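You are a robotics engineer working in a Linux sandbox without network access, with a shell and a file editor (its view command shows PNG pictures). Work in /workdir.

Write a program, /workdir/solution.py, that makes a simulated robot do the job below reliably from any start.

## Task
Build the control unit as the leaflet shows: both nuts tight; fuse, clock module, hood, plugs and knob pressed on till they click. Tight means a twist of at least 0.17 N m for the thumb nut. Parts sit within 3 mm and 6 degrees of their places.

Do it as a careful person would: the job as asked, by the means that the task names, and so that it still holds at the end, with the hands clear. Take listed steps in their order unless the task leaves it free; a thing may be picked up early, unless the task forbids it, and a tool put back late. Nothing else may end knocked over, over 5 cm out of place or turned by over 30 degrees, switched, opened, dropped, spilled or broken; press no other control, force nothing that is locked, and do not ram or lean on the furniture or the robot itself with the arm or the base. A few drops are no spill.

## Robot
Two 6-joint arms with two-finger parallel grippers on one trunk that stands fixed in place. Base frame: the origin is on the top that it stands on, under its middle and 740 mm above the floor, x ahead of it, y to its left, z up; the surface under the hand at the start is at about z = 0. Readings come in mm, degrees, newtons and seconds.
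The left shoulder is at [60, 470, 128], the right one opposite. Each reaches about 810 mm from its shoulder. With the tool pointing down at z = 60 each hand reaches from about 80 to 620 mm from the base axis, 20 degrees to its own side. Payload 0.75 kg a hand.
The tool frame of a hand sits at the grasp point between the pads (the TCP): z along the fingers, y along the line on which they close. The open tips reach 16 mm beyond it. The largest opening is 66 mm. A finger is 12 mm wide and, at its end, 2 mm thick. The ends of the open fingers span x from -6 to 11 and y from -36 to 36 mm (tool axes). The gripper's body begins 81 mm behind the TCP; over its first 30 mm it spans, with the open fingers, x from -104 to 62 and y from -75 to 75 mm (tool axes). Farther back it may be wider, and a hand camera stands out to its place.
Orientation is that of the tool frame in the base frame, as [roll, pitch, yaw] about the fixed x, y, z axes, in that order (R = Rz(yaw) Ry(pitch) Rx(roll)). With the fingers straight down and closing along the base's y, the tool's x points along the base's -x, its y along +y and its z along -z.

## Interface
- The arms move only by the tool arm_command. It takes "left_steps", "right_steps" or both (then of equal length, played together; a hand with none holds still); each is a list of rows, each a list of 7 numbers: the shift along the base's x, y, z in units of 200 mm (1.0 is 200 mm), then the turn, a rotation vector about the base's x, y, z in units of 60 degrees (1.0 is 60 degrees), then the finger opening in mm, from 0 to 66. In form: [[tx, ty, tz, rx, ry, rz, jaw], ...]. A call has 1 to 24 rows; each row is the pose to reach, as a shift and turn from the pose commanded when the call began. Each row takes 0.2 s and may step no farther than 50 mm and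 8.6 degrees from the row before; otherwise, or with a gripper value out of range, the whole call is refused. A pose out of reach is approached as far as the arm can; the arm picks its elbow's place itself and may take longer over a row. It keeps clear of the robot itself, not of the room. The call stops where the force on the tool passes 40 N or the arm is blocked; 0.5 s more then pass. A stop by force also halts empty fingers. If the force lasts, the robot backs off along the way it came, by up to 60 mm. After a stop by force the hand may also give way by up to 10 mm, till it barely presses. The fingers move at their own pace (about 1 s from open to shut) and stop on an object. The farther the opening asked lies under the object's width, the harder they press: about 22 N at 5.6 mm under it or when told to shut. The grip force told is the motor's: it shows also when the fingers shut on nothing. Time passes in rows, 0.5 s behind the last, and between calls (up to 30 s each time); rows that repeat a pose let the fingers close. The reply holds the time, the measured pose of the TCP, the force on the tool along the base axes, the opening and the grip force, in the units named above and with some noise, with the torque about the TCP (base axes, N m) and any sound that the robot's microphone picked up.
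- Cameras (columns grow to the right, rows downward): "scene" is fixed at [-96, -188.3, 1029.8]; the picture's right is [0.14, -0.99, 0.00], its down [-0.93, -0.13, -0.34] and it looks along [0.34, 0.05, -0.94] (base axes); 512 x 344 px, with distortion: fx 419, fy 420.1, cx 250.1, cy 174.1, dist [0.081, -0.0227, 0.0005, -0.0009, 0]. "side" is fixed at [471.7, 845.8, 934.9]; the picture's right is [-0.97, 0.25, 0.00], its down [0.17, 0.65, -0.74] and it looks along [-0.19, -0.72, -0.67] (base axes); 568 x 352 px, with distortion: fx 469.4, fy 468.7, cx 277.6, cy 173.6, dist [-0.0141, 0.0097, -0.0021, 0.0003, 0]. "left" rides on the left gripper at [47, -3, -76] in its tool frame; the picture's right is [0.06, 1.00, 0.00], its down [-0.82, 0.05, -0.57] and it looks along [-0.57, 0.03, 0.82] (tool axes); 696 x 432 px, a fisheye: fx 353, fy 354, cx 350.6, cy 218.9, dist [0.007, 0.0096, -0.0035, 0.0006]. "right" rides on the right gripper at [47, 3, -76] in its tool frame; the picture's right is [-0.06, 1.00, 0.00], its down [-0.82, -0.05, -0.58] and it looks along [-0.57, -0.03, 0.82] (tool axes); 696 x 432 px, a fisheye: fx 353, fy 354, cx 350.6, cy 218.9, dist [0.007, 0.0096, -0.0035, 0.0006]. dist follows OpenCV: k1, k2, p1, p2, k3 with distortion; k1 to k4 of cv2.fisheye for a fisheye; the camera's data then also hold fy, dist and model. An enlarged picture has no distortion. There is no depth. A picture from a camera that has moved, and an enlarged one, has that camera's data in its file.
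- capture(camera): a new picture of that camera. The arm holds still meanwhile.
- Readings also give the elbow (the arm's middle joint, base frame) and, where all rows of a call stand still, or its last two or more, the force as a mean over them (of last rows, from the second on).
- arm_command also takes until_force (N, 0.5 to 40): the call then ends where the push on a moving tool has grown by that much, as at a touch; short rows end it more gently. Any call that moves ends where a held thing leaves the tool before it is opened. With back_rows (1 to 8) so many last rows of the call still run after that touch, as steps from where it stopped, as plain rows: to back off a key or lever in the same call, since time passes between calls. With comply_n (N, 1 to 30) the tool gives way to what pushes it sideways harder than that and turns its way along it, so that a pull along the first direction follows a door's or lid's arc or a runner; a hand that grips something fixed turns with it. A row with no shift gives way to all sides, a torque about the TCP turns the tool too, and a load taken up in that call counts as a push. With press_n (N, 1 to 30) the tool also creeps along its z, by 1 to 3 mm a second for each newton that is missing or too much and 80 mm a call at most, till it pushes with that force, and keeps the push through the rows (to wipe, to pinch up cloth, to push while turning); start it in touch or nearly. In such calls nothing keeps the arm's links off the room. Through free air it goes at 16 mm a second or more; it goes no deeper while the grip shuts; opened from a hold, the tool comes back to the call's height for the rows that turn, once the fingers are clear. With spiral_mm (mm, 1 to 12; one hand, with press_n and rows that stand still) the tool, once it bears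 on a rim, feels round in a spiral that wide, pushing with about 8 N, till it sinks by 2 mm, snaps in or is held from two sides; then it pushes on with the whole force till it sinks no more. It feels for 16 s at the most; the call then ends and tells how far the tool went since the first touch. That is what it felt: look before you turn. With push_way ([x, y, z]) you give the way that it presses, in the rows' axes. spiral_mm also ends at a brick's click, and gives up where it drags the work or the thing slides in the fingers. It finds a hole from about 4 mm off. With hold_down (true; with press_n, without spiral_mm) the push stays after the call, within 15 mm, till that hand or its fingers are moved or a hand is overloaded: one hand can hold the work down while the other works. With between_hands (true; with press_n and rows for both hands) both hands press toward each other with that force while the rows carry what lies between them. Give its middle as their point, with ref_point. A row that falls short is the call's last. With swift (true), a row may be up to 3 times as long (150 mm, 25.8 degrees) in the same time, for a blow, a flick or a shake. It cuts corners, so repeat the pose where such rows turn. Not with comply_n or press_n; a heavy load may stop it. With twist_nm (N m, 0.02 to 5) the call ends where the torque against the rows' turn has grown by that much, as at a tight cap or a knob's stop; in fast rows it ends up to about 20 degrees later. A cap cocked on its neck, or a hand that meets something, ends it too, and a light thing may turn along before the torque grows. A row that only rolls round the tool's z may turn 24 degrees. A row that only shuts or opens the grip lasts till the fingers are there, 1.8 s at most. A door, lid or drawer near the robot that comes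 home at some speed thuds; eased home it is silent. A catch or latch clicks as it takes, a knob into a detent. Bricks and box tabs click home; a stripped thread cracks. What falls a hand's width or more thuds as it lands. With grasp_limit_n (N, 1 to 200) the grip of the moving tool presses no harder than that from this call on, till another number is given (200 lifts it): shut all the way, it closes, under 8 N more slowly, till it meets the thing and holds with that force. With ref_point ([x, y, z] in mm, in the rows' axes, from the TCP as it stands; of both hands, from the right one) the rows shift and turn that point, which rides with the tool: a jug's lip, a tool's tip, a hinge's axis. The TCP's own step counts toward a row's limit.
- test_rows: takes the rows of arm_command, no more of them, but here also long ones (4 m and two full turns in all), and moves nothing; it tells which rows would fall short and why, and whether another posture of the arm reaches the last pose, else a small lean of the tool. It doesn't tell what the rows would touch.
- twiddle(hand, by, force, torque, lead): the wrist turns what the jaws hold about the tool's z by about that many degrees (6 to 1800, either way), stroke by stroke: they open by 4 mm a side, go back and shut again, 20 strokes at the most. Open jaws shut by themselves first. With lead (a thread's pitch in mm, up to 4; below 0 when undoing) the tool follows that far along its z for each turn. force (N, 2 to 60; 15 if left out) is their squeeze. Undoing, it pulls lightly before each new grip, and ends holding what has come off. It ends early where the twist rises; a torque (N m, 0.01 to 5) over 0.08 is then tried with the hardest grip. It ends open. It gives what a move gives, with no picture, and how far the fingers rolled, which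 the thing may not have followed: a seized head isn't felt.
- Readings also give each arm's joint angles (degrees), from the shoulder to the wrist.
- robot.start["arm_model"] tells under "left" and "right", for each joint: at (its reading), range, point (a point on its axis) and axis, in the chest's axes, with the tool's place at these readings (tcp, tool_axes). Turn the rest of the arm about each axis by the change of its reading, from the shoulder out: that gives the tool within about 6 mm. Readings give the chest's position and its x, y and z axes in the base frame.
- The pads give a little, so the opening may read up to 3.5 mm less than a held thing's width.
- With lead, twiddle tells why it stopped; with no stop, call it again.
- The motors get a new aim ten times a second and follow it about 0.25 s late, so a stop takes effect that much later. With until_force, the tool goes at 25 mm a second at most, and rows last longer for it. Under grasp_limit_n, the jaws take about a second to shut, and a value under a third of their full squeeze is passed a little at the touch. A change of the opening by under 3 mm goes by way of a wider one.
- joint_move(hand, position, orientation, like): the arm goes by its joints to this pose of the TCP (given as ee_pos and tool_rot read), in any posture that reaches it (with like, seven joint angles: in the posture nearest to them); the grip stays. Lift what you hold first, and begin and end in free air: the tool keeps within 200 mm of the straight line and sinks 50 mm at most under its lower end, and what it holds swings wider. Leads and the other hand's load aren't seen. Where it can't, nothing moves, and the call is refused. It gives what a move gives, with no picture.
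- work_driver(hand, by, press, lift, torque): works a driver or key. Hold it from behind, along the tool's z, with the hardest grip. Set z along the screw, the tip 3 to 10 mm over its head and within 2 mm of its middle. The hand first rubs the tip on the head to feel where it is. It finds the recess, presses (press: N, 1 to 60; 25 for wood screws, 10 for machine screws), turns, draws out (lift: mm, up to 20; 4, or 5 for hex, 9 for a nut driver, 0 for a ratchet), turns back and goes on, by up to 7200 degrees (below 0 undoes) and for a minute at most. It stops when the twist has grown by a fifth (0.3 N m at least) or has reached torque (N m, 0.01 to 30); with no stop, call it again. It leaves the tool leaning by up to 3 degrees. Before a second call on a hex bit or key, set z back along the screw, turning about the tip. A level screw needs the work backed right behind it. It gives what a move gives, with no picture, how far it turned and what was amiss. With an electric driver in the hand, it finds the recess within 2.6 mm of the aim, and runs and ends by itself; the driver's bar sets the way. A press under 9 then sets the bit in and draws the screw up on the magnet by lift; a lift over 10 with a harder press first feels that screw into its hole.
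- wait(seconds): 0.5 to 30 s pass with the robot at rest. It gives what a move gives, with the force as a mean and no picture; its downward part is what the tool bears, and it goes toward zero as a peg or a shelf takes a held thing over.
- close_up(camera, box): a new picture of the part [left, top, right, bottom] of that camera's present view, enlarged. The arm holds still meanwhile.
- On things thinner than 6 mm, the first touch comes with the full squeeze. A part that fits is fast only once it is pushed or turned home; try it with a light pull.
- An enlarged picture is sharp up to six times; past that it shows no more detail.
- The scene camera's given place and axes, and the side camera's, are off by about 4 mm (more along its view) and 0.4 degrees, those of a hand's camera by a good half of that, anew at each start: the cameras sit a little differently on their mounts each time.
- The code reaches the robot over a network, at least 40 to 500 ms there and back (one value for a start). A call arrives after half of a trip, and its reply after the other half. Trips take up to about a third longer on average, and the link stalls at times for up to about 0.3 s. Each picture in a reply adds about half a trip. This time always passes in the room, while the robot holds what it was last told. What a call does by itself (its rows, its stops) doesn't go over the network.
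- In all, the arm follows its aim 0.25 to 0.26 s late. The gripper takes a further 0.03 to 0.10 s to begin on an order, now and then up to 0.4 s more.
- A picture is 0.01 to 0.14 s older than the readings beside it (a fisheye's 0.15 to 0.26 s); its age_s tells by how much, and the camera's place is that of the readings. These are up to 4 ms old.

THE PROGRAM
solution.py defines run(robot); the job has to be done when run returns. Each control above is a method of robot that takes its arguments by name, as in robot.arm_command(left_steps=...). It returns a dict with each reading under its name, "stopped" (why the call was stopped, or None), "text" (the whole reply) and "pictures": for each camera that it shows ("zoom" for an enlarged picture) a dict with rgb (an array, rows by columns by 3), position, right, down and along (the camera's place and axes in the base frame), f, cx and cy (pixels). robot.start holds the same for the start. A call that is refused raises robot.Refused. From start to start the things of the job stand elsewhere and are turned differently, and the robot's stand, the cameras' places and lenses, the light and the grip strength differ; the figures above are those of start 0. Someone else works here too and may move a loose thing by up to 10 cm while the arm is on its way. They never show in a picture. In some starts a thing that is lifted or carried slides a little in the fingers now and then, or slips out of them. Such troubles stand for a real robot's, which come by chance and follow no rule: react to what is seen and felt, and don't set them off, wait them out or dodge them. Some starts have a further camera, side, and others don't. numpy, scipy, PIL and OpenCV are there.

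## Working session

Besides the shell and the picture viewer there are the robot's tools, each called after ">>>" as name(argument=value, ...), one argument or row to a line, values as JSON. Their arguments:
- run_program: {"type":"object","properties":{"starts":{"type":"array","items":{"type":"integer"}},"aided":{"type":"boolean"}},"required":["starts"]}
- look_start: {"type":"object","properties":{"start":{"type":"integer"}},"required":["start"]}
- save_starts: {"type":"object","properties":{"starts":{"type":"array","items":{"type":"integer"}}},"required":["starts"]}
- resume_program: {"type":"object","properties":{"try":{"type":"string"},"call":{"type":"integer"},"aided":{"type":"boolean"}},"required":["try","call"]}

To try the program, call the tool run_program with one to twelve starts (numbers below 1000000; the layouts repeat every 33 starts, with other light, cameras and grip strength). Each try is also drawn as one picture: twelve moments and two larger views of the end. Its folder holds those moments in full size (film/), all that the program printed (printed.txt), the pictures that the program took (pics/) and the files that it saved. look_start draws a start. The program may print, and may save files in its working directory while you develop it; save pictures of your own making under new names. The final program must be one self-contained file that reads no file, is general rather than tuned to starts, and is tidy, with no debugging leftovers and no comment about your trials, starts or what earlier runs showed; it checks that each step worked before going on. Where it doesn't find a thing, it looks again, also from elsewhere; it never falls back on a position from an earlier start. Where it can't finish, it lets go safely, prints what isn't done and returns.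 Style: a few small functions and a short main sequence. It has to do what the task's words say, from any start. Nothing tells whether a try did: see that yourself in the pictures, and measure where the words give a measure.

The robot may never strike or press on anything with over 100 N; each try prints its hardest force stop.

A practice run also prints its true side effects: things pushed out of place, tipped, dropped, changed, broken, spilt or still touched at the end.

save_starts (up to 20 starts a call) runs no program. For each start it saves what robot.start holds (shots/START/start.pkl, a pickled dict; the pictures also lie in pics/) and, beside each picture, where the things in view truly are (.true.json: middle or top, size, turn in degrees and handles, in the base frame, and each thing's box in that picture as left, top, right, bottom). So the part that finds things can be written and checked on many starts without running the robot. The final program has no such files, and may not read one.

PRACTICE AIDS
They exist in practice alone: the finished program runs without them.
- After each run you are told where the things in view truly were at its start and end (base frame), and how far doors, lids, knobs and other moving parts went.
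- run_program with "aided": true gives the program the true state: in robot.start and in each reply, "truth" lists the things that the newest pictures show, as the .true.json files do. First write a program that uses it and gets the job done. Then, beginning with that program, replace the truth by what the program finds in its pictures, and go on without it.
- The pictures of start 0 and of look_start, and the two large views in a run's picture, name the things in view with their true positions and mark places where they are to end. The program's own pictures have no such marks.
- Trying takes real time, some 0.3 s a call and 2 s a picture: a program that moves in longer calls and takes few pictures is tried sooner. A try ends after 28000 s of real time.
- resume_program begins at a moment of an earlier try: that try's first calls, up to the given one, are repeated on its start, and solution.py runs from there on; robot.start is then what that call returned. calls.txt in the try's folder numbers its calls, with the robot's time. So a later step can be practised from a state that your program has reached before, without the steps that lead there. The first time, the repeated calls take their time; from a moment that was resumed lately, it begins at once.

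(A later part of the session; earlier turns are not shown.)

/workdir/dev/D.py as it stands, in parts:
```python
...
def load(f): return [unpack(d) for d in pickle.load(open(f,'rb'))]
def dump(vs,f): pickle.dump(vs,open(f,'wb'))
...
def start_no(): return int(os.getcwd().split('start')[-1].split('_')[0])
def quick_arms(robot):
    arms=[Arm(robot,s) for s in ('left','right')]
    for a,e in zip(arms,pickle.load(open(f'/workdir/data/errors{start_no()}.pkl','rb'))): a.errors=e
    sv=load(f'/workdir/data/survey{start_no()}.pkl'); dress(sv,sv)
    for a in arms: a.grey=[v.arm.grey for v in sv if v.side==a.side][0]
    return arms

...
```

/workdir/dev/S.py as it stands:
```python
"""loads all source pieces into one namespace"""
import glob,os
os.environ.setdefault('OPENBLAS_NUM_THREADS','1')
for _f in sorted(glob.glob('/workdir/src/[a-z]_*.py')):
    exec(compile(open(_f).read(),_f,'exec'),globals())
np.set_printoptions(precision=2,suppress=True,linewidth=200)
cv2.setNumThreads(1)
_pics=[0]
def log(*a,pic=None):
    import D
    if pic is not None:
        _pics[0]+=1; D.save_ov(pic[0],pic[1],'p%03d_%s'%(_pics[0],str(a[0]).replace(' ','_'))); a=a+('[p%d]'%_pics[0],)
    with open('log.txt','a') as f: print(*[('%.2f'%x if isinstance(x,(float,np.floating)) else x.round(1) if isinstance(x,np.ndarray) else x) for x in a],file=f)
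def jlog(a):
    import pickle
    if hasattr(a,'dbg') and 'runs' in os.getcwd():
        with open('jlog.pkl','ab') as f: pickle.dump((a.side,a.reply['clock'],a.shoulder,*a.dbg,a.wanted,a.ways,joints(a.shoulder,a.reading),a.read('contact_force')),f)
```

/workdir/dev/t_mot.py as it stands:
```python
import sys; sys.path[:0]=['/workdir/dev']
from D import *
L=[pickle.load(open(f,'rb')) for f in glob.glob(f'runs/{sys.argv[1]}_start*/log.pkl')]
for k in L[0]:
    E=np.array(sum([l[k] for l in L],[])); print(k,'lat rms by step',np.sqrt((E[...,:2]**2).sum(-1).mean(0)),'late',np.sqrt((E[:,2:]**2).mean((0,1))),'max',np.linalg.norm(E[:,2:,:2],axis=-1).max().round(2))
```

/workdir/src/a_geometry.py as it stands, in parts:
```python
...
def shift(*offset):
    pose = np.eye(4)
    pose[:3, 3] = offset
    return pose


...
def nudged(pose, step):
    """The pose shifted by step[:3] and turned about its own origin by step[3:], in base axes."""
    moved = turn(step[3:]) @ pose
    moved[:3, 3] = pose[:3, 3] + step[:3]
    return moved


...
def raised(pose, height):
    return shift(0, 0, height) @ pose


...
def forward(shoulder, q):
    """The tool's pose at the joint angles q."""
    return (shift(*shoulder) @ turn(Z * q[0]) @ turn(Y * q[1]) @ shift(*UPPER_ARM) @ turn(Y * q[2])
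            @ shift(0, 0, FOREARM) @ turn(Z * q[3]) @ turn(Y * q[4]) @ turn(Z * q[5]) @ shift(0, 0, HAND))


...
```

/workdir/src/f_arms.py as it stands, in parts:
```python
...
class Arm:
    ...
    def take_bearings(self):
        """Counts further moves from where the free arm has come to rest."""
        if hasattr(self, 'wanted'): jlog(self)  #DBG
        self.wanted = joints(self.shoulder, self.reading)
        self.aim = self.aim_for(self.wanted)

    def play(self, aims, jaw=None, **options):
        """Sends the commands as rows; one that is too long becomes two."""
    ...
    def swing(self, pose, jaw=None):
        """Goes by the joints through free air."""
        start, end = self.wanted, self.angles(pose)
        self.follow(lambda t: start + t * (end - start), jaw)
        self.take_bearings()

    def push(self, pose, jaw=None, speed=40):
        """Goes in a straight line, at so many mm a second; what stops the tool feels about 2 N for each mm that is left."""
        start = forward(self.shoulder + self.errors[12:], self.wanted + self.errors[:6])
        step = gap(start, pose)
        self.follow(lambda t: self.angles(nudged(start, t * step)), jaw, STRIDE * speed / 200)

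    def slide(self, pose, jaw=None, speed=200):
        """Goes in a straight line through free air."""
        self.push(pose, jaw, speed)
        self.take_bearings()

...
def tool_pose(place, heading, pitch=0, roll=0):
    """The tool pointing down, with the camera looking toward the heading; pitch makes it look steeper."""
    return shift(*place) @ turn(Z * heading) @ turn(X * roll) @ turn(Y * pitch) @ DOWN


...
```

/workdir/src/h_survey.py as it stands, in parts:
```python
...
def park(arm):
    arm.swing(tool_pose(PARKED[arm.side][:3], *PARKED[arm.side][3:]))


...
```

>>> run_program(
  starts=[0,2],
)

```text
start 0: the program crashed; ended at 193 s after 134 calls; force stops 0; side effects: none; picture: runs/016_start0/film.png
truly, at the start (base frame, mm): control unit base middle [224.0, -34.0, 36.0], turned 3.0 degrees; supply board middle [337.0, -263.0, 22.0], turned -90.0 degrees; logic board middle [169.0, -340.0, 8.0], turned -81.0 degrees; display board middle [193.0, -207.0, 25.0], turned -19.0 degrees; spacer middle [237.0, 242.0, 11.0], turned 113.0 degrees; spacer middle [323.0, 112.0, 25.0], turned 119.0 degrees; spacer middle [345.0, -30.0, 11.0], turned 7.0 degrees; spacer middle [192.0, 136.0, 11.0], turned 160.0 degrees; thumb nut middle [429.0, 74.0, 21.0], turned 60.0 degrees; thumb nut middle [387.0, -128.0, 7.0], turned 1.0 degrees; blade fuse middle [346.0, -143.0, 3.0], turned 115.0 degrees; clock module middle [91.0, 56.0, 9.0], turned -56.0 degrees; terminal plug middle [436.0, -121.0, 13.0], turned -95.0 degrees; terminal plug middle [352.0, 224.0, 13.0], turned 160.0 degrees; control knob middle [210.0, -126.0, 8.0], turned -96.0 degrees; control unit hood middle [359.0, -429.0, 38.0], turned 33.0 degrees
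truly, at the end (base frame, mm): control unit base middle [225.0, -35.0, 36.0], turned 4.0 degrees; supply board middle [225.0, -36.0, 24.0], turned 4.0 degrees; logic board middle [169.0, -340.0, 8.0], turned -81.0 degrees; display board middle [193.0, -207.0, 25.0], turned -19.0 degrees; spacer middle [237.0, 242.0, 11.0], turned 113.0 degrees; spacer middle [323.0, 112.0, 25.0], turned 119.0 degrees; spacer middle [163.0, -36.0, 28.0], turned 2.0 degrees; spacer middle [271.0, -29.0, 34.0], turned 139.0 degrees; thumb nut middle [429.0, 74.0, 21.0], turned 60.0 degrees; thumb nut middle [387.0, -128.0, 7.0], turned 1.0 degrees; blade fuse middle [233.0, -32.0, 28.0], turned -176.0 degrees; clock module middle [91.0, 56.0, 9.0], turned -56.0 degrees; terminal plug middle [436.0, -121.0, 13.0], turned -95.0 degrees; terminal plug middle [352.0, 224.0, 13.0], turned 160.0 degrees; control knob middle [210.0, -126.0, 8.0], turned -96.0 degrees; control unit hood middle [359.0, -429.0, 38.0], turned 33.0 degrees
Traceback (most recent call last):
  File "solution.py", line 13, in run
    g,pose,final=B.plan(t,goal); A=g.arm; held=pick(B,t,g)
                                               ~~~~^^^^^^^
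  File "/workdir/src/k_handling.py", line 19, in pick
    raise Trouble(f'the fingers missed the {thing.kind}')
S.Trouble: the fingers missed the logic board

start 2: the program crashed; ended at 690 s after 361 calls; force stops 1, the hardest at 47 N; side effects: unit upper is still touched; picture: runs/016_start2/film.png
truly, at the start (base frame, mm): control unit base middle [387.0, -97.0, 36.0], turned 5.0 degrees; supply board middle [315.0, -255.0, 22.0], turned -90.0 degrees; logic board middle [440.0, -227.0, 16.0], turned -93.0 degrees; display board middle [202.0, -263.0, 24.0], turned -34.0 degrees; spacer middle [442.0, -29.0, 11.0], turned 161.0 degrees; spacer middle [278.0, 236.0, 11.0], turned 142.0 degrees; spacer middle [459.0, 194.0, 11.0], turned 42.0 degrees; spacer middle [179.0, -61.0, 11.0], turned -99.0 degrees; thumb nut middle [371.0, 13.0, 7.0], turned -9.0 degrees; thumb nut middle [452.0, 30.0, 7.0], turned -111.0 degrees; blade fuse middle [178.0, 9.0, 3.0], turned -153.0 degrees; clock module middle [297.0, 33.0, 9.0], turned 19.0 degrees; terminal plug middle [131.0, 16.0, 13.0], turned -103.0 degrees; terminal plug middle [317.0, 225.0, 13.0], turned -33.0 degrees; control knob middle [241.0, 19.0, 8.0], turned -105.0 degrees; control unit hood middle [293.0, -454.0, 38.0], turned 52.0 degrees
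truly, at the end (base frame, mm): control unit base middle [265.0, -62.0, 43.0], turned -23.0 degrees; supply board middle [265.0, -61.0, 31.0], turned -23.0 degrees; logic board middle [266.0, -62.0, 55.0], turned -23.0 degrees; display board middle [265.0, 0.0, 89.0], turned 43.0 degrees; spacer middle [209.0, -34.0, 41.0], turned 127.0 degrees; spacer middle [498.0, -151.0, 7.0], turned 1.0 degrees; spacer middle [210.0, -34.0, 64.0], turned 33.0 degrees; spacer middle [323.0, -83.0, 30.0], turned -62.0 degrees; thumb nut middle [213.0, -36.0, 88.0], turned -103.0 degrees; thumb nut middle [205.0, -31.0, 7.0], turned -120.0 degrees; blade fuse middle [274.0, -62.0, 37.0], turned -23.0 degrees; clock module middle [272.0, -61.0, 60.0], turned -23.0 degrees; terminal plug middle [131.0, 16.0, 13.0], turned -103.0 degrees; terminal plug middle [317.0, 225.0, 13.0], turned -33.0 degrees; control knob middle [241.0, 19.0, 8.0], turned -105.0 degrees; control unit hood middle [293.0, -454.0, 38.0], turned 52.0 degrees
Traceback (most recent call last):
  File "solution.py", line 13, in run
    g,pose,final=B.plan(t,goal); A=g.arm; held=pick(B,t,g)
                                               ~~~~^^^^^^^
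  File "/workdir/src/k_handling.py", line 8, in pick
    bench.go(arm, raised(thing.pose @ grasp.pose, 35), grasp.opening)
    ~~~~~~~~^^^^^^^^^^^^^^^^^^^^^^^^^^^^^^^^^^^^^^^^^^^^^^^^^^^^^^^^^
  File "/workdir/src/j_bench.py", line 75, in go
    arm.slide(pose)
    ~~~~~~~~~^^^^^^
  File "/workdir/src/f_arms.py", line 106, in slide
    self.push(pose, jaw, speed)
    ~~~~~~~~~^^^^^^^^^^^^^^^^^^
  File "/workdir/src/f_arms.py", line 102, in push
    self.follow(lambda t: self.angles(nudged(start, t * step)), jaw, STRIDE * speed / 200)
    ~~~~~~~~~~~^^^^^^^^^^^^^^^^^^^^^^^^^^^^^^^^^^^^^^^^^^^^^^^^^^^^^^^^^^^^^^^^^^^^^^^^^^^
  File "/workdir/src/f_arms.py", line 90, in follow
    self.play([self.aim_for(route(t)) for t in pace / pace[-1]], jaw)
    ~~~~~~~~~^^^^^^^^^^^^^^^^^^^^^^^^^^^^^^^^^^^^^^^^^^^^^^^^^^^^^^^^
  File "/workdir/src/f_arms.py", line 82, in play
    raise Trouble(f'the {self.side} arm was stopped: {self.reply["stopped"]}')
S.Trouble: the right arm was stopped: stopped in row 5 (right hand): the force on the tool passed its limit at 47 N (the readings are from after the stop); the commanded pose is now the measured one
```

```bash
cd /workdir; cat runs/016_start0/log.txt | sed 's/  */ /g' | grep -v '^hover\|^unit\|^near' | tail -n +32 | cut -c1-330
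```

```text
placed [ 1.6 -0.4 -4.5 -6.8 -6.4 0.9] 0.06 [p16]
===== logic board 134.60
look right [-0.1 0.2 1.2 -0.3 0.5 -0.1] 0.52 [p17]
shut [-1.1 -1.6 30.7 -0.4 0.3 0.1] 0.00 18.40
```

```bash
cd /workdir; cat runs/016_start0/log.txt | sed 's/  */ /g' | tail -17; echo; cat runs/016_start2/log.txt | sed 's/  */ /g' | grep -v '^hover\|^unit\|^look' | tail -n +22 | cut -c1-300 | head -90
```

```text
placed [-0.1 0.2 -0.9 -0.2 0.3 -2.3] 0.64 [p12]
===== spacer 129.60
look left [-0.3 -0.5 -0.7 0.1 0.1 -0.4] 0.70 [p13]
hover [ 0.1 0.2 -0.1 -0.1 0.1 0. ] 0.82 [p14]
shut [ 5.7 -3.2 5.8 -1. -0.9 -0. ] 12.80 14
in hand [ 0.3 -0.1 0.2 -0.1 0.4 0. ] 0.15 12.50
unit [ 0.1 -0.4 -0.2 0. 0.1 0.3] [p15]
near [-1.3 0.7 1.5 -0.2 -0. -0.1]
near [-0.7 1.3 -2.6 0.3 0.3 -0.2]
in 49 [ 1.3 -1.1 52.6 -0.3 -0.1 0. ] [2.2, -3.6, 7.8] 12.50 []
in 25 [ 0.8 -1.6 40.1 -1.3 -0.5 0.3] [-0.5, 1.0, 14.3] 12.80 []
in -3 [ 0.5 1.7 -4.5 -0. -0.3 0.2] [1.2, -4.3, 1.3] 9.40 []
placed [ 1.6 -0.4 -4.5 -6.8 -6.4 0.9] 0.06 [p16]
===== logic board 134.60
look right [-0.1 0.2 1.2 -0.3 0.5 -0.1] 0.52 [p17]
hover [ 0. -0.2 -0.1 -0.2 -0.1 0.1] 0.46 [p18]
shut [-1.1 -1.6 30.7 -0.4 0.3 0.1] 0.00 18.40

in -9 [ 1.9 -0.7 4.2 -1.1 -0.6 0.3] [0.4, 0.4, 10.2] 18.10 []
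in -12 [ 1.9 -0.8 3.3 -1.3 -0.8 0.1] [0.0, 2.0, 12.4] 18.10 []
placed [ 4.2 -1.6 -0.3 -0.3 -5.7 2. ] 0.62 [p11]
===== spacer 56.10
shut [-1.5 -0. 2.7 0.4 -0.3 -0.1] 12.70 14
in hand [-0.3 0.3 -0.1 0.4 -0.1 -0. ] 0.21 12.70
near [-0.6 -1.4 -0.4 -0. 0. -0.1]
near [-0.1 -0.4 -0.2 -0.1 0.1 -0. ]
in 49 [ 0.3 0.2 48. -0.1 0.1 -0. ] [0.5, 1.3, 3.2] 12.70 []
in 25 [-0.6 -0.6 24.8 0. 0. 0.1] [1.2, 0.2, 2.4] 12.70 []
in -3 [-0.4 -0.8 -0.2 0.1 -0.1 0.2] [1.6, 0.5, 8.3] 12.70 []
placed [-0. -0.1 0.6 0. 0.5 -1.8] 0.65 [p15]
===== spacer 197.70
shut [ 0.7 -1.1 -0.9 0.2 -0.2 -0. ] 12.70 14
in hand [-0.1 0.4 -0. -0.1 -0.1 0. ] 0.17 12.70
near [-0.7 1.1 -0. 0.2 0.3 0. ]
near [-0.2 -0.3 -2.5 0.3 -0.2 -0. ]
in 49 [ 0.3 -0.7 50.4 0.1 -0.2 -0.2] [0.8, 1.1, 2.3] 12.70 []
in 25 [-0.1 -1. 25.7 0.1 -0.3 -0.2] [-1.4, -0.9, 1.6] 12.70 []
in -3 [-0.3 -1.4 -1.3 0.2 -0.5 -0.1] [-2.8, -1.8, 3.0] 12.70 []
placed [ 0.2 0.1 -0.3 -0.2 -0.2 3.4] 0.66 [p19]
===== logic board 239.10
shut [-0.7 -0.8 -0.9 -0.2 -0.1 0.3] 17.80 18.40
in hand [-0.5 0.1 0.3 -0.5 -0.3 0.4] 0.69 17.70
near [-0.6 0. -2.9 -0.1 0.1 -0.1]
near [-0.7 -0.4 -0. -0.3 0.3 0. ]
in 27 [ 1. 1. 31.2 0.4 -0. 0.1] [2.5, 4.3, 8.9] 17.70 []
in 14 [ 0.5 0.3 16. 0.5 -0. 0.1] [-1.1, -0.1, 1.7] 17.70 []
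in -3 [ 0.3 0.5 1.2 0.7 -0.1 0.1] [1.7, 1.9, 6.4] 17.70 []
placed [ 0.1 0.3 0.5 0.3 -0.1 -0.2] 0.54 [p23]
===== clock module 281.10
shut [ 0.7 0.3 -0.9 0.5 -0.2 0.4] 12.60 13.50
in hand [ 0.7 0.2 -0.2 0.5 3.5 0.1] 0.60 12.60
near [-1.6 0.5 0.4 0.1 0.2 -0.3]
near [-0.2 0.2 -2.1 -0.4 0.1 0.2]
in 3 [ 1.2 0.8 4.9 0.3 -0.2 0.2] [3.6, 4.6, 5.5] 12.60 []
in -3 [ 1. 0.6 2.1 0.4 -0.3 0.2] [0.0, -1.0, 7.4] 12.60 []
in -6 [ 1.2 0.5 0.5 0.4 -0.3 0.2] [-0.9, 0.2, 9.8] 12.60 ['heard: snap']
placed [-1.4 0.1 0.8 3.6 6.4 -0.3] 0.42 [p27]
===== spacer 320.40
shut [-0.5 0.4 0.2 -0.3 -0.1 -0.1] 13.20 14
in hand [ 0.2 0.4 -0. 0.7 -0.3 0.4] 0.68 13.20
near [-0.2 -0.1 -3. -0.1 0.1 -0.2]
near [ 0.9 0.7 -0.1 -0.2 0. -0. ]
in 26 [ 0.4 -0.5 29.1 -0.3 0. 0.3] [4.3, -5.0, 6.4] 13.20 []
in 13 [ 0.2 -0.6 28.7 -1.3 -0.3 0.1] [3.5, -2.1, 13.1] 13.20 []
in -3 [-0.8 0. -0.2 -0.1 -0.1 0.2] [-1.8, 2.4, 2.1] 13.20 []
placed [-0.1 -0. 2.1 -1.2 -0.5 -0.6] 0.78 [p31]
===== spacer 328.50
shut [ 1.5 -0.6 -0.5 -0.2 0.1 -0.3] 12.80 14
in hand [-0.5 0.5 -0.3 -0.1 -0.6 -0.2] 0.79 12.70
near [ 1.2 -1.1 0.9 -0.1 -0.2 -0.4]
near [-0.1 3.2 3.8 0.3 0. 0.3]
in 26 [ 3.1 -2. 29.1 -0.8 -1. -0.2] [-1.3, 3.0, 5.5] 12.70 []
in 13 [ 3.7 -2.9 29.1 -1.7 -1.7 -0.4] [0.9, -1.2, 13.1] 12.70 []
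in -3 [ 5.4 -5.4 28.5 -2.9 -2.9 -0.6] [1.8, -3.5, 18.2] 12.70 []
placed [ 3.3 -2. -0.4 10.1 -2.7 -0.3] 0.07 [p35]
===== display board 328.50
shut [ 0.4 -0.6 -0.6 -0. -0. -0. ] 37.10 37.90
in hand [-0.2 0.3 0.1 0.4 -0. 0.1] 0.58 37.10
near [ 0.1 0. -1.6 -0.2 -0.2 0. ]
near [-0.8 1. -1.8 -0.2 0.4 -0.1]
in 6 [-0.8 0. 7.6 0.1 0. -0. ] [5.3, 7.0, -1.3] 37.10 []
in -3 [ 0.6 -1.1 -0.5 0.3 -0.5 -0.1] [0.3, 2.3, 2.4] 37.10 []
placed [-0.1 0.2 -0.4 1.6 0.3 -0.1] 0.56 [p39]
===== nut 479.20
shut [ 1.9 1.7 -0.2 -0.2 -0.2 0.2] 22.30 23.80
in hand [-0.5 0.4 0.1 0.2 -1. 0.1] 0.76 22.30
near [-0.8 -0.3 -0.9 -0.1 0.1 -0. ]
near [-0.1 -0. 2.3 0. -0. -0. ]
on [ 0. 0.2 3.9 0. -0. 0. ] [0.0, 0.9, 1.5] 22.30 []
tw [ -6.6 3.4 -1.5 1.7 0.8 100.8] [-1.5, 0.5, 5.1] 65.20 ['fingers rolled: 390.0', 'strokes: 4']
570.20 [-0.14, -0.14, -0.08]
tw [ 3. -1.6 -9.7 4.3 0.2 172. ] [-1.1, -0.8, 0.0] 65.50 ['fingers rolled: 18.0', 'strokes: 2', 'stopped: the twist at the wrist rose to the torque asked for']
628.70 [-0.02, -0.02, -0.03]
placed [ 7.9 -1.2 10.4 6.6 2.8 -3.6] 0.05 [p43]
===== nut 635.10
shut [ 1.5 1.6 0.3 -0. -0.2 0.1] 22.30 23.80
in hand [-0.1 0.5 0.3 -0.7 -0.2 0.2] 0.84 22.30
set down [p46]
down [ 1. 0.8 -0.4 0. 0.1 0.1]
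```

```bash
cd /workdir; cat > dev/t_jl.py <<'E'
import sys; sys.path[:0]=['/workdir/dev']
from D import *
def rd(f):
    o=[]
    with open(f,'rb') as h:
        while True:
            try: o.append(pickle.load(h))
            except EOFError: return o
if __name__=='__main__':
  for side,t,sh,w0,ways0,n,w,ways,q,F in rd(sys.argv[1]):
    if float(sys.argv[2])<t<float(sys.argv[3]): print(side[0],t,n,'q',w.round(0),'mv',(w-w0).round(1),'err',(q-w).round(1),'e',gap(forward(sh,w),forward(sh,q))[:3].round(1),np.round(F))
E
python dev/t_jl.py runs/016_start0/jlog.pkl 128 180 | sed 's/  */ /g'
```

```text
r 129.6 4 q [70. 15. 88. 1. 79. 7.] mv [-11.1 -2.6 3.8 0.3 -1.1 3.8] err [ 0.3 -0.3 0.4 0.1 0. -0.1] e [-3.2 -0.8 0.5] [2. 8. 0.]
r 134.6 12 q [ 20. -19. 109. 1. 92. -4.] mv [-50.7 -33.6 21.2 -0.1 12.4 -10.3] err [ 0.9 -0.4 -0.7 -0.2 0.6 0.8] e [-1.5 3.1 5.3] [4. 1. 2.]
l 137.6 12 q [-62. 5. 102. 2. 73. 28.] mv [-41.7 24.2 -6.3 1.4 -18. 28.4] err [ 0.6 0.1 0.9 -0.4 -0.5 0.6] e [ 0.9 3.4 -4.9] [-1. 4. -0.]
l 140.0 8 q [-71. -5. 114. 2. 71. 64.] mv [ -9.2 -10. 11.1 0.4 -1.5 35.8] err [ 0.1 -0.1 -0.2 -0.5 0.2 0.3] e [-0.7 -0.6 1.6] [ 1. -5. 1.]
l 142.9 4 q [-69. 3. 104. 2. 72. 54.] mv [ 1. 8.6 -9.4 0.3 0.6 -10.2] err [-0.2 -0. 0.4 0.1 0.1 0.4] e [-1.8 1.6 -1.7] [-2. 4. -2.]
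l 144.3 4 q [-69. 9. 112. 2. 58. 54.] mv [ 0.2 6. 7.7 -0.1 -14.1 -0.4] err [-0.1 -0.2 0.1 0. 0. -0.6] e [-0.6 0.4 0.9] [ 0. -1. 2.]
l 146.0 4 q [-69. 12. 114. 2. 54. 54.] mv [ 0.2 2.5 1.6 -0.2 -4.1 0.7] err [ 0. 0.1 -0.1 -0.4 0.1 0.3] e [-0.7 -0.3 -0.3] [ 0. -2. 2.]
l 147.4 4 q [-69. 13. 115. 2. 52. 54.] mv [-0. 1.4 0.9 0.3 -2.4 -0.3] err [ 0.1 -0.8 -0.3 0.1 0.8 0.3] e [ 1.3 -0.2 6.1] [-2. 4. 18.]
l 148.8 4 q [-69. 12. 115. 2. 53. 55.] mv [ 0.1 0.7 0.6 0.5 -1.6 -0. ] err [ 0.3 0.2 -0.2 0.4 -1. -0.2] e [ 4.3 -3.1 -0.2] [ 1. 1. 10.]
l 150.2 4 q [-69. 10. 113. 2. 55. 54.] mv [ 0. -2.2 -1.4 -0. 3.6 0. ] err [-0. 0.5 0.5 -0.2 0.3 -0.1] e [-2.5 4.3 -5.2] [ 1. 0. -4.]
l 151.8 5 q [-69. 3. 102. 2. 75. 54.] mv [ 0. -8.2 -11.2 0. 19.4 -0. ] err [-0.1 0.5 -0.4 -0.1 0.1 0.1] e [-0.4 -1.9 -1.5] [-0. 0. -3.]
l 154.3 9 q [-68. 45. 35. 2. 89. 106.] mv [ 1.1 42.3 -66.7 0.5 14.3 52.1] err [ 0.1 2.4 -3.1 -1. 1.9 0.1] e [-1.5 -3. -7.9] [-4. 11. -2.]
l 155.8 4 q [-68. 53. 23. 2. 105. 107.] mv [-0.1 4.7 -9.4 1. 13.5 -0. ] err [ 0.1 -0.3 0.4 -0.1 -0.5 0.2] e [ 1. -0.3 0.8] [-3. 9. -2.]
l 157.3 4 q [-67. 43. 47. 2. 90. 108.] mv [ 1.2 -9.3 23.7 0.1 -14. 1. ] err [-0. -0.1 0.3 0. -0. -0.3] e [-0.5 0.8 -0.7] [ 5. -13. 1.]
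l 159.2 3 q [-67. 43. 46. 2. 91. 108.] mv [ 0.2 0.6 -0.9 -0.4 0.4 0.2] err [-0.1 -0.6 0.7 -0. -0.3 0. ] e [-1.3 0.7 1.5] [-6. 11. -2.]
l 160.4 3 q [-67. 43. 47. 2. 90. 108.] mv [ 0.1 0.5 0.1 0. -0.5 -0. ] err [ 0.1 -0. 0.6 -0.2 -0.1 0.2] e [-0.7 1.3 -2.6] [-0. 1. 1.]
l 167.7 3 q [-67. 45. 55. 2. 80. 108.] mv [ 0. -0.1 -0.3 0. 0.5 -0. ] err [ 0. -0.4 0.2 0.2 -0.1 -0.2] e [0.7 0.2 2.9] [ 0. -0. -2.]
l 169.1 4 q [-67. 44. 52. 2. 84. 108.] mv [-0. -1. -3.1 -0. 4. 0. ] err [-0. 0.3 -0.3 -0. 0.1 0.1] e [ 0.1 -0.9 -0.7] [ 1. -0. -3.]
l 170.5 4 q [-67. 44. 40. 2. 96. 108.] mv [ 0. 0. -11.7 -0. 11.7 0. ] err [-0. 0.5 -0.6 0.1 0.1 0.1] e [ 0.8 -1.3 -1.4] [-5. 11. -3.]
l 172.5 7 q [-72. 45. 38. 10. 88. 138.] mv [-5.4 0.8 -1.9 7.7 -7.9 30.2] err [ 0.7 1.4 -2.9 -1. 1.8 0.7] e [ 3.6 -0.3 0.6] [-2. 9. -1.]
l 174.7 7 q [-63. 33. 59. 2. 88. 116.] mv [ 8.2 -13.5 24. -6.8 -1.8 -22.2] err [-0.6 -0.1 -0.1 0.5 0.1 -0.4] e [-3.1 -1.6 1.9] [ 4. -10. 1.]
```

```bash
cd /workdir
cat > dev/t_jr.py <<'E'
import sys; sys.path[:0]=['/workdir/dev']
from D import *
from t_jl import rd
L=[pickle.load(open(f,'rb')) for f in glob.glob(f'runs/012_start*/log.pkl')]
E=np.array(sum([l['open'] for l in L],[])); print('open step diffs',np.diff(E[:,2:],axis=1).std((0,1))/2**.5)
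rows=[]
for f in sys.argv[1:]:
  R=rd(f); last={}
  for side,t,sh,w0,ways0,n,w,ways,q,F in R:
    if last.get(side) is not None and np.allclose(last[side],w0) and abs(w-w0).max()<25 and F[2]<5: rows.append((side,w,w-w0,ways-ways0,ways,q-w,f))
    last[side]=q
for f in sys.argv[1:]:
 for side in('left','right'):
  R=[r for r in rows if r[0]==side and r[6]==f]
  if len(R)<20: continue
  for j in range(6):
    A=np.array([[r[3][j],r[4][j],np.clip(r[2][j],-20,20),1] for r in R]); b=np.array([r[5][j] for r in R])
    c=np.linalg.lstsq(A,b,rcond=None)[0]; print(f[5:15],side,len(R),'j',j,'flip,way,move,const',c.round(3).tolist(),'rms',b.std().round(2),(b-A@c).std().round(2),'noflip',b[abs(A[:,0])<.1].std().round(2))
E
python dev/t_jr.py runs/016_start0/jlog.pkl runs/016_start2/jlog.pkl
```

```text
open step diffs [0.17 0.28 0.51 0.05 0.03 0.03]
016_start0 right 40 j 0 flip,way,move,const [-0.049, 0.002, -0.025, -0.005] rms 0.19 0.12 noflip 0.12
016_start0 right 40 j 1 flip,way,move,const [0.051, -0.189, -0.047, -0.22] rms 1.14 1.07 noflip 1.27
016_start0 right 40 j 2 flip,way,move,const [0.133, -0.074, 0.022, -0.091] rms 0.76 0.73 noflip 0.85
016_start0 right 40 j 3 flip,way,move,const [0.049, -0.095, -0.019, 0.054] rms 0.35 0.33 noflip 0.41
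016_start0 right 40 j 4 flip,way,move,const [0.345, -0.272, -0.034, 0.274] rms 1.69 1.64 noflip 2.01
016_start0 right 40 j 5 flip,way,move,const [0.053, -0.185, -0.011, -0.099] rms 0.54 0.51 noflip 0.73
016_start2 left 61 j 0 flip,way,move,const [-0.096, 0.019, -0.03, 0.031] rms 0.18 0.13 noflip 0.15
016_start2 left 61 j 1 flip,way,move,const [0.119, -0.129, -0.04, 0.114] rms 0.56 0.5 noflip 0.45
016_start2 left 61 j 2 flip,way,move,const [-0.066, 0.464, -0.03, -0.121] rms 0.91 0.86 noflip 0.78
016_start2 left 61 j 3 flip,way,move,const [0.005, 0.086, -0.063, -0.053] rms 0.31 0.3 noflip 0.32
016_start2 left 61 j 4 flip,way,move,const [0.009, 0.145, -0.008, 0.106] rms 0.53 0.52 noflip 0.49
016_start2 left 61 j 5 flip,way,move,const [-0.137, 0.047, 0.011, -0.006] rms 0.36 0.34 noflip 0.33
016_start2 right 98 j 0 flip,way,move,const [-0.051, 0.04, -0.017, -0.013] rms 0.27 0.26 noflip 0.12
016_start2 right 98 j 1 flip,way,move,const [0.014, -0.124, -0.016, 0.123] rms 0.58 0.55 noflip 0.52
016_start2 right 98 j 2 flip,way,move,const [-0.163, 0.285, -0.007, -0.042] rms 0.94 0.92 noflip 0.75
016_start2 right 98 j 3 flip,way,move,const [0.002, 0.094, -0.051, 0.008] rms 0.39 0.38 noflip 0.42
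016_start2 right 98 j 4 flip,way,move,const [0.042, 0.058, -0.011, 0.078] rms 0.68 0.67 noflip 0.5
016_start2 right 98 j 5 flip,way,move,const [2.073, -1.593, -0.071, 1.71] rms 18.72 18.63 noflip 0.2
```

```bash
cd /workdir; cp solution.py dev/sol_steps1.py; cat > solution.py <<'E'
import sys,os; sys.path.insert(0,'/workdir/dev')
from D import *
def run(robot):
    L,R=arms=quick_arms(robot); s=start_no(); A,O=(R,L) if s%2==0 else (L,R); park(O); log={}; rng=np.random.default_rng(s); sg=1 if A is R else -1
    for place,hd,pitch in (((230,-40*sg,150),0,0),((340,-110*sg,150),60*sg,0),((250,-90*sg,150),-60*sg,35)):
        for name,d0,dead,gr in (('a',0.2,0.0,1),('b',0.25,0.35,0.8),('c',0.15,0.35,0.8),('d',0.2,0.35,0.6)):
            T=nudged(tool_pose(place,hd,pitch),np.r_[rng.normal(0,6,2),0,0,0,rng.normal(0,4)])
            A.swing(raised(T,40)); A.slide(raised(T,10),speed=100); A.push(T,speed=40); want=T; E=[gap(T,A.pose)]; way=A.ways[0]
            rad=(T[:3,3]-A.shoulder)*[1,1,0]; r=np.linalg.norm(rad); rad/=r; tan=np.cross(Z,rad)
            for k in range(5):
                e=gap(A.pose,want)[:3]; et=e@tan; want=raised(T,-6*(k+1))
                if abs(et)>dead: et+=np.radians(d0)*r*(np.sign(et)-way); way=np.sign(et)
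                else: et=0
                d=tan*et+rad*(e@rad)*gr-6*Z
                A.play([shift(*d*f)@A.aim for f in(.5,.9,1,1)]); g=gap(want,A.pose); E.append(g); g[:2]=g[:3]@rad,g[:3]@tan
            A.ways[0]=way; A.take_bearings()
            log.setdefault(name+str(pitch),[]).append(E)
    dump(log,'log.pkl')
E
```

```text
(no output)
```

>>> run_program(
  starts=[0,1,2,3],
)

```text
start 0: the program ran to its end; ended at 143 s after 97 calls; force stops 0; side effects: none; picture: runs/017_start0/film.png
truly, at the start (base frame, mm): control unit base middle [224.0, -34.0, 36.0], turned 3.0 degrees; supply board middle [337.0, -263.0, 22.0], turned -90.0 degrees; logic board middle [169.0, -340.0, 8.0], turned -81.0 degrees; display board middle [193.0, -207.0, 25.0], turned -19.0 degrees; spacer middle [237.0, 242.0, 11.0], turned 113.0 degrees; spacer middle [323.0, 112.0, 25.0], turned 119.0 degrees; spacer middle [345.0, -30.0, 11.0], turned 7.0 degrees; spacer middle [192.0, 136.0, 11.0], turned 160.0 degrees; thumb nut middle [429.0, 74.0, 21.0], turned 60.0 degrees; thumb nut middle [387.0, -128.0, 7.0], turned 1.0 degrees; blade fuse middle [346.0, -143.0, 3.0], turned 115.0 degrees; clock module middle [91.0, 56.0, 9.0], turned -56.0 degrees; terminal plug middle [436.0, -121.0, 13.0], turned -95.0 degrees; terminal plug middle [352.0, 224.0, 13.0], turned 160.0 degrees; control knob middle [210.0, -126.0, 8.0], turned -96.0 degrees; control unit hood middle [359.0, -429.0, 38.0], turned 33.0 degrees
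truly, at the end (base frame, mm): control unit base middle [224.0, -34.0, 36.0], turned 3.0 degrees; supply board middle [337.0, -263.0, 22.0], turned -90.0 degrees; logic board middle [169.0, -340.0, 8.0], turned -81.0 degrees; display board middle [193.0, -207.0, 25.0], turned -19.0 degrees; spacer middle [237.0, 242.0, 11.0], turned 113.0 degrees; spacer middle [323.0, 112.0, 25.0], turned 119.0 degrees; spacer middle [345.0, -30.0, 11.0], turned 7.0 degrees; spacer middle [192.0, 136.0, 11.0], turned 160.0 degrees; thumb nut middle [429.0, 74.0, 21.0], turned 60.0 degrees; thumb nut middle [387.0, -128.0, 7.0], turned 1.0 degrees; blade fuse middle [346.0, -143.0, 3.0], turned 115.0 degrees; clock module middle [91.0, 56.0, 9.0], turned -56.0 degrees; terminal plug middle [436.0, -121.0, 13.0], turned -95.0 degrees; terminal plug middle [352.0, 224.0, 13.0], turned 160.0 degrees; control knob middle [210.0, -126.0, 8.0], turned -96.0 degrees; control unit hood middle [359.0, -429.0, 38.0], turned 33.0 degrees

start 1: the program ran to its end; ended at 144 s after 97 calls; force stops 0; side effects: none; picture: runs/017_start1/film.png
truly, at the start (base frame, mm): control unit base middle [113.0, -42.0, 36.0], turned 98.0 degrees; supply board middle [158.0, -283.0, 9.0], turned -105.0 degrees; logic board middle [420.0, -290.0, 21.0], turned 72.0 degrees; display board middle [247.0, -293.0, 29.0], turned -94.0 degrees; spacer middle [353.0, -139.0, 11.0], turned 176.0 degrees; spacer middle [318.0, -195.0, 11.0], turned -123.0 degrees; spacer middle [418.0, 179.0, 11.0], turned 150.0 degrees; spacer middle [307.0, -212.0, 7.0], turned 174.0 degrees; thumb nut middle [234.0, -102.0, 7.0], turned -156.0 degrees; thumb nut middle [219.0, 91.0, 21.0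], turned 101.0 degrees; blade fuse middle [318.0, 172.0, 3.0], turned -27.0 degrees; clock module middle [544.0, 195.0, 9.0], turned 65.0 degrees; terminal plug middle [119.0, 105.0, 13.0], turned -74.0 degrees; terminal plug middle [350.0, -94.0, 13.0], turned 16.0 degrees; control knob middle [457.0, -103.0, 8.0], turned 71.0 degrees; control unit hood middle [309.0, -532.0, 38.0], turned 114.0 degrees
truly, at the end (base frame, mm): control unit base middle [113.0, -42.0, 36.0], turned 98.0 degrees; supply board middle [158.0, -283.0, 9.0], turned -105.0 degrees; logic board middle [420.0, -290.0, 21.0], turned 72.0 degrees; display board middle [247.0, -293.0, 29.0], turned -94.0 degrees; spacer middle [353.0, -139.0, 11.0], turned 176.0 degrees; spacer middle [318.0, -195.0, 11.0], turned -123.0 degrees; spacer middle [418.0, 179.0, 11.0], turned 150.0 degrees; spacer middle [307.0, -212.0, 7.0], turned 174.0 degrees; thumb nut middle [234.0, -102.0, 7.0], turned -156.0 degrees; thumb nut middle [219.0, 91.0, 21.0], turned 101.0 degrees; blade fuse middle [318.0, 172.0, 3.0], turned -27.0 degrees; clock module middle [544.0, 195.0, 9.0], turned 65.0 degrees; terminal plug middle [119.0, 105.0, 13.0], turned -74.0 degrees; terminal plug middle [350.0, -94.0, 13.0], turned 16.0 degrees; control knob middle [457.0, -103.0, 8.0], turned 71.0 degrees; control unit hood middle [309.0, -532.0, 38.0], turned 114.0 degrees

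start 2: the program ran to its end; ended at 151 s after 97 calls; force stops 0; side effects: none; picture: runs/017_start2/film.png
truly, at the start (base frame, mm): control unit base middle [387.0, -97.0, 36.0], turned 5.0 degrees; supply board middle [315.0, -255.0, 22.0], turned -90.0 degrees; logic board middle [440.0, -227.0, 16.0], turned -93.0 degrees; display board middle [202.0, -263.0, 24.0], turned -34.0 degrees; spacer middle [442.0, -29.0, 11.0], turned 161.0 degrees; spacer middle [278.0, 236.0, 11.0], turned 142.0 degrees; spacer middle [459.0, 194.0, 11.0], turned 42.0 degrees; spacer middle [179.0, -61.0, 11.0], turned -99.0 degrees; thumb nut middle [371.0, 13.0, 7.0], turned -9.0 degrees; thumb nut middle [452.0, 30.0, 7.0], turned -111.0 degrees; blade fuse middle [178.0, 9.0, 3.0], turned -153.0 degrees; clock module middle [297.0, 33.0, 9.0], turned 19.0 degrees; terminal plug middle [131.0, 16.0, 13.0], turned -103.0 degrees; terminal plug middle [317.0, 225.0, 13.0], turned -33.0 degrees; control knob middle [241.0, 19.0, 8.0], turned -105.0 degrees; control unit hood middle [293.0, -454.0, 38.0], turned 52.0 degrees
truly, at the end (base frame, mm): control unit base middle [387.0, -97.0, 36.0], turned 5.0 degrees; supply board middle [315.0, -255.0, 22.0], turned -90.0 degrees; logic board middle [440.0, -227.0, 16.0], turned -93.0 degrees; display board middle [202.0, -263.0, 24.0], turned -34.0 degrees; spacer middle [442.0, -29.0, 11.0], turned 161.0 degrees; spacer middle [278.0, 236.0, 11.0], turned 142.0 degrees; spacer middle [459.0, 194.0, 11.0], turned 42.0 degrees; spacer middle [179.0, -61.0, 11.0], turned -99.0 degrees; thumb nut middle [371.0, 13.0, 7.0], turned -9.0 degrees; thumb nut middle [452.0, 30.0, 7.0], turned -111.0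 degrees; blade fuse middle [178.0, 9.0, 3.0], turned -153.0 degrees; clock module middle [297.0, 33.0, 9.0], turned 19.0 degrees; terminal plug middle [131.0, 16.0, 13.0], turned -103.0 degrees; terminal plug middle [317.0, 225.0, 13.0], turned -33.0 degrees; control knob middle [241.0, 19.0, 8.0], turned -105.0 degrees; control unit hood middle [293.0, -454.0, 38.0], turned 52.0 degrees

start 3: the program ran to its end; ended at 161 s after 97 calls; force stops 0; side effects: none; picture: runs/017_start3/film.png
truly, at the start (base frame, mm): control unit base middle [260.0, -43.0, 36.0], turned -88.0 degrees; supply board middle [171.0, -299.0, 18.0], turned -174.0 degrees; logic board middle [377.0, -63.0, 8.0], turned -71.0 degrees; display board middle [97.0, -160.0, 16.0], turned -95.0 degrees; spacer middle [153.0, 102.0, 11.0], turned 30.0 degrees; spacer middle [273.0, 73.0, 25.0], turned 95.0 degrees; spacer middle [460.0, 250.0, 11.0], turned -97.0 degrees; spacer middle [292.0, -158.0, 11.0], turned -126.0 degrees; thumb nut middle [502.0, 216.0, 7.0], turned -116.0 degrees; thumb nut middle [158.0, -11.0, 7.0], turned -10.0 degrees; blade fuse middle [466.0, 23.0, 3.0], turned -106.0 degrees; clock module middle [409.0, 89.0, 17.0], turned -90.0 degrees; terminal plug middle [487.0, 165.0, 13.0], turned -171.0 degrees; terminal plug middle [333.0, 40.0, 13.0], turned -180.0 degrees; control knob middle [182.0, 192.0, 8.0], turned 138.0 degrees; control unit hood middle [266.0, -463.0, 38.0], turned 137.0 degrees
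truly, at the end (base frame, mm): control unit base middle [260.0, -43.0, 36.0], turned -88.0 degrees; supply board middle [171.0, -299.0, 18.0], turned -174.0 degrees; logic board middle [377.0, -63.0, 8.0], turned -71.0 degrees; display board middle [97.0, -160.0, 16.0], turned -95.0 degrees; spacer middle [153.0, 102.0, 11.0], turned 30.0 degrees; spacer middle [273.0, 73.0, 25.0], turned 95.0 degrees; spacer middle [460.0, 250.0, 11.0], turned -97.0 degrees; spacer middle [292.0, -158.0, 11.0], turned -126.0 degrees; thumb nut middle [502.0, 216.0, 7.0], turned -116.0 degrees; thumb nut middle [158.0, -11.0, 7.0], turned -10.0 degrees; blade fuse middle [466.0, 23.0, 3.0], turned -106.0 degrees; clock module middle [409.0, 89.0, 17.0], turned -90.0 degrees; terminal plug middle [487.0, 165.0, 13.0], turned -171.0 degrees; terminal plug middle [333.0, 40.0, 13.0], turned -180.0 degrees; control knob middle [182.0, 192.0, 8.0], turned 138.0 degrees; control unit hood middle [266.0, -463.0, 38.0], turned 137.0 degrees
```

```bash
cd /workdir; python dev/t_mot.py 017; python - <<'E'
import pickle,numpy as np
np.set_printoptions(precision=1,suppress=True,linewidth=200)
for s in(0,1):
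  l=pickle.load(open(f'runs/017_start{s}/log.pkl','rb'))
  for k in('b0','b35'):
    for E in l[k]: E=np.array(E); print(s,k,'rad',E[1:,0],'tan',E[1:,1],'z',E[:,2])
E
```

```text
a0 lat rms by step [1.17 0.8  0.59 0.74 0.89 0.79] late [0.58 0.48 0.64 0.18 0.14 0.25] max 1.77
b0 lat rms by step [1.1  0.8  0.95 0.99 0.75 0.76] late [0.66 0.57 2.4  0.18 0.23 0.44] max 1.73
c0 lat rms by step [1.47 0.89 0.79 0.68 0.64 0.7 ] late [0.48 0.52 1.55 0.12 0.2  0.19] max 1.31
d0 lat rms by step [1.38 1.1  0.84 0.77 0.84 0.68] late [0.57 0.54 0.93 0.25 0.21 0.33] max 1.46
a35 lat rms by step [0.76 0.87 0.83 0.68 0.74 0.84] late [0.55 0.55 1.05 0.07 0.13 0.38] max 1.28
b35 lat rms by step [1.2  0.76 0.82 0.71 0.59 0.86] late [0.5  0.56 0.77 0.05 0.1  0.48] max 1.08
c35 lat rms by step [0.98 1.27 1.02 0.98 0.94 0.91] late [0.49 0.83 0.69 0.24 0.09 0.34] max 1.47
d35 lat rms by step [0.84 0.53 0.79 0.53 0.36 0.57] late [0.49 0.32 1.95 0.13 0.11 0.23] max 0.96
0 b0 rad [ 0.3  0.6 -0.8  0.1 -0.3] tan [ 0.5 -0.  -0.  -0.2 -0.4] z [ 0.4 -0.2  0.3 -0.8 -0.5 -0.1]
0 b0 rad [-0.6  0.6 -1.  -0.2  0.4] tan [-0.1  0.3  0.5 -0.  -0. ] z [-1.2 -0.8 -1.1 -1.5 -1.6 -1.6]
0 b35 rad [-0.6  0.1 -0.3  0.3 -1.1] tan [-0.1 -1.   0.7  0.1  0.2] z [-0.3  0.2 -0.3 -0.5  0.   0.2]
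1 b0 rad [-1.1 -0.7  0.6  0.9 -0.1] tan [-0.9 -0.7  0.5  0.5  0.7] z [-1.2 -1.6 -1.5 -0.8 -0.9 -0.9]
1 b0 rad [ 0.  -1.2 -0.9  1.   0.4] tan [ 0.6  0.4  0.1 -0.5 -0.5] z [2.6 2.8 2.5 2.5 3.2 2.3]
1 b35 rad [-0.6  0.5 -0.7 -0.5  0.1] tan [ 0.8  1.  -0.4 -0.8 -0.6] z [ 0.2 -0.1  1.5  0.9  0.8  0.2]
```

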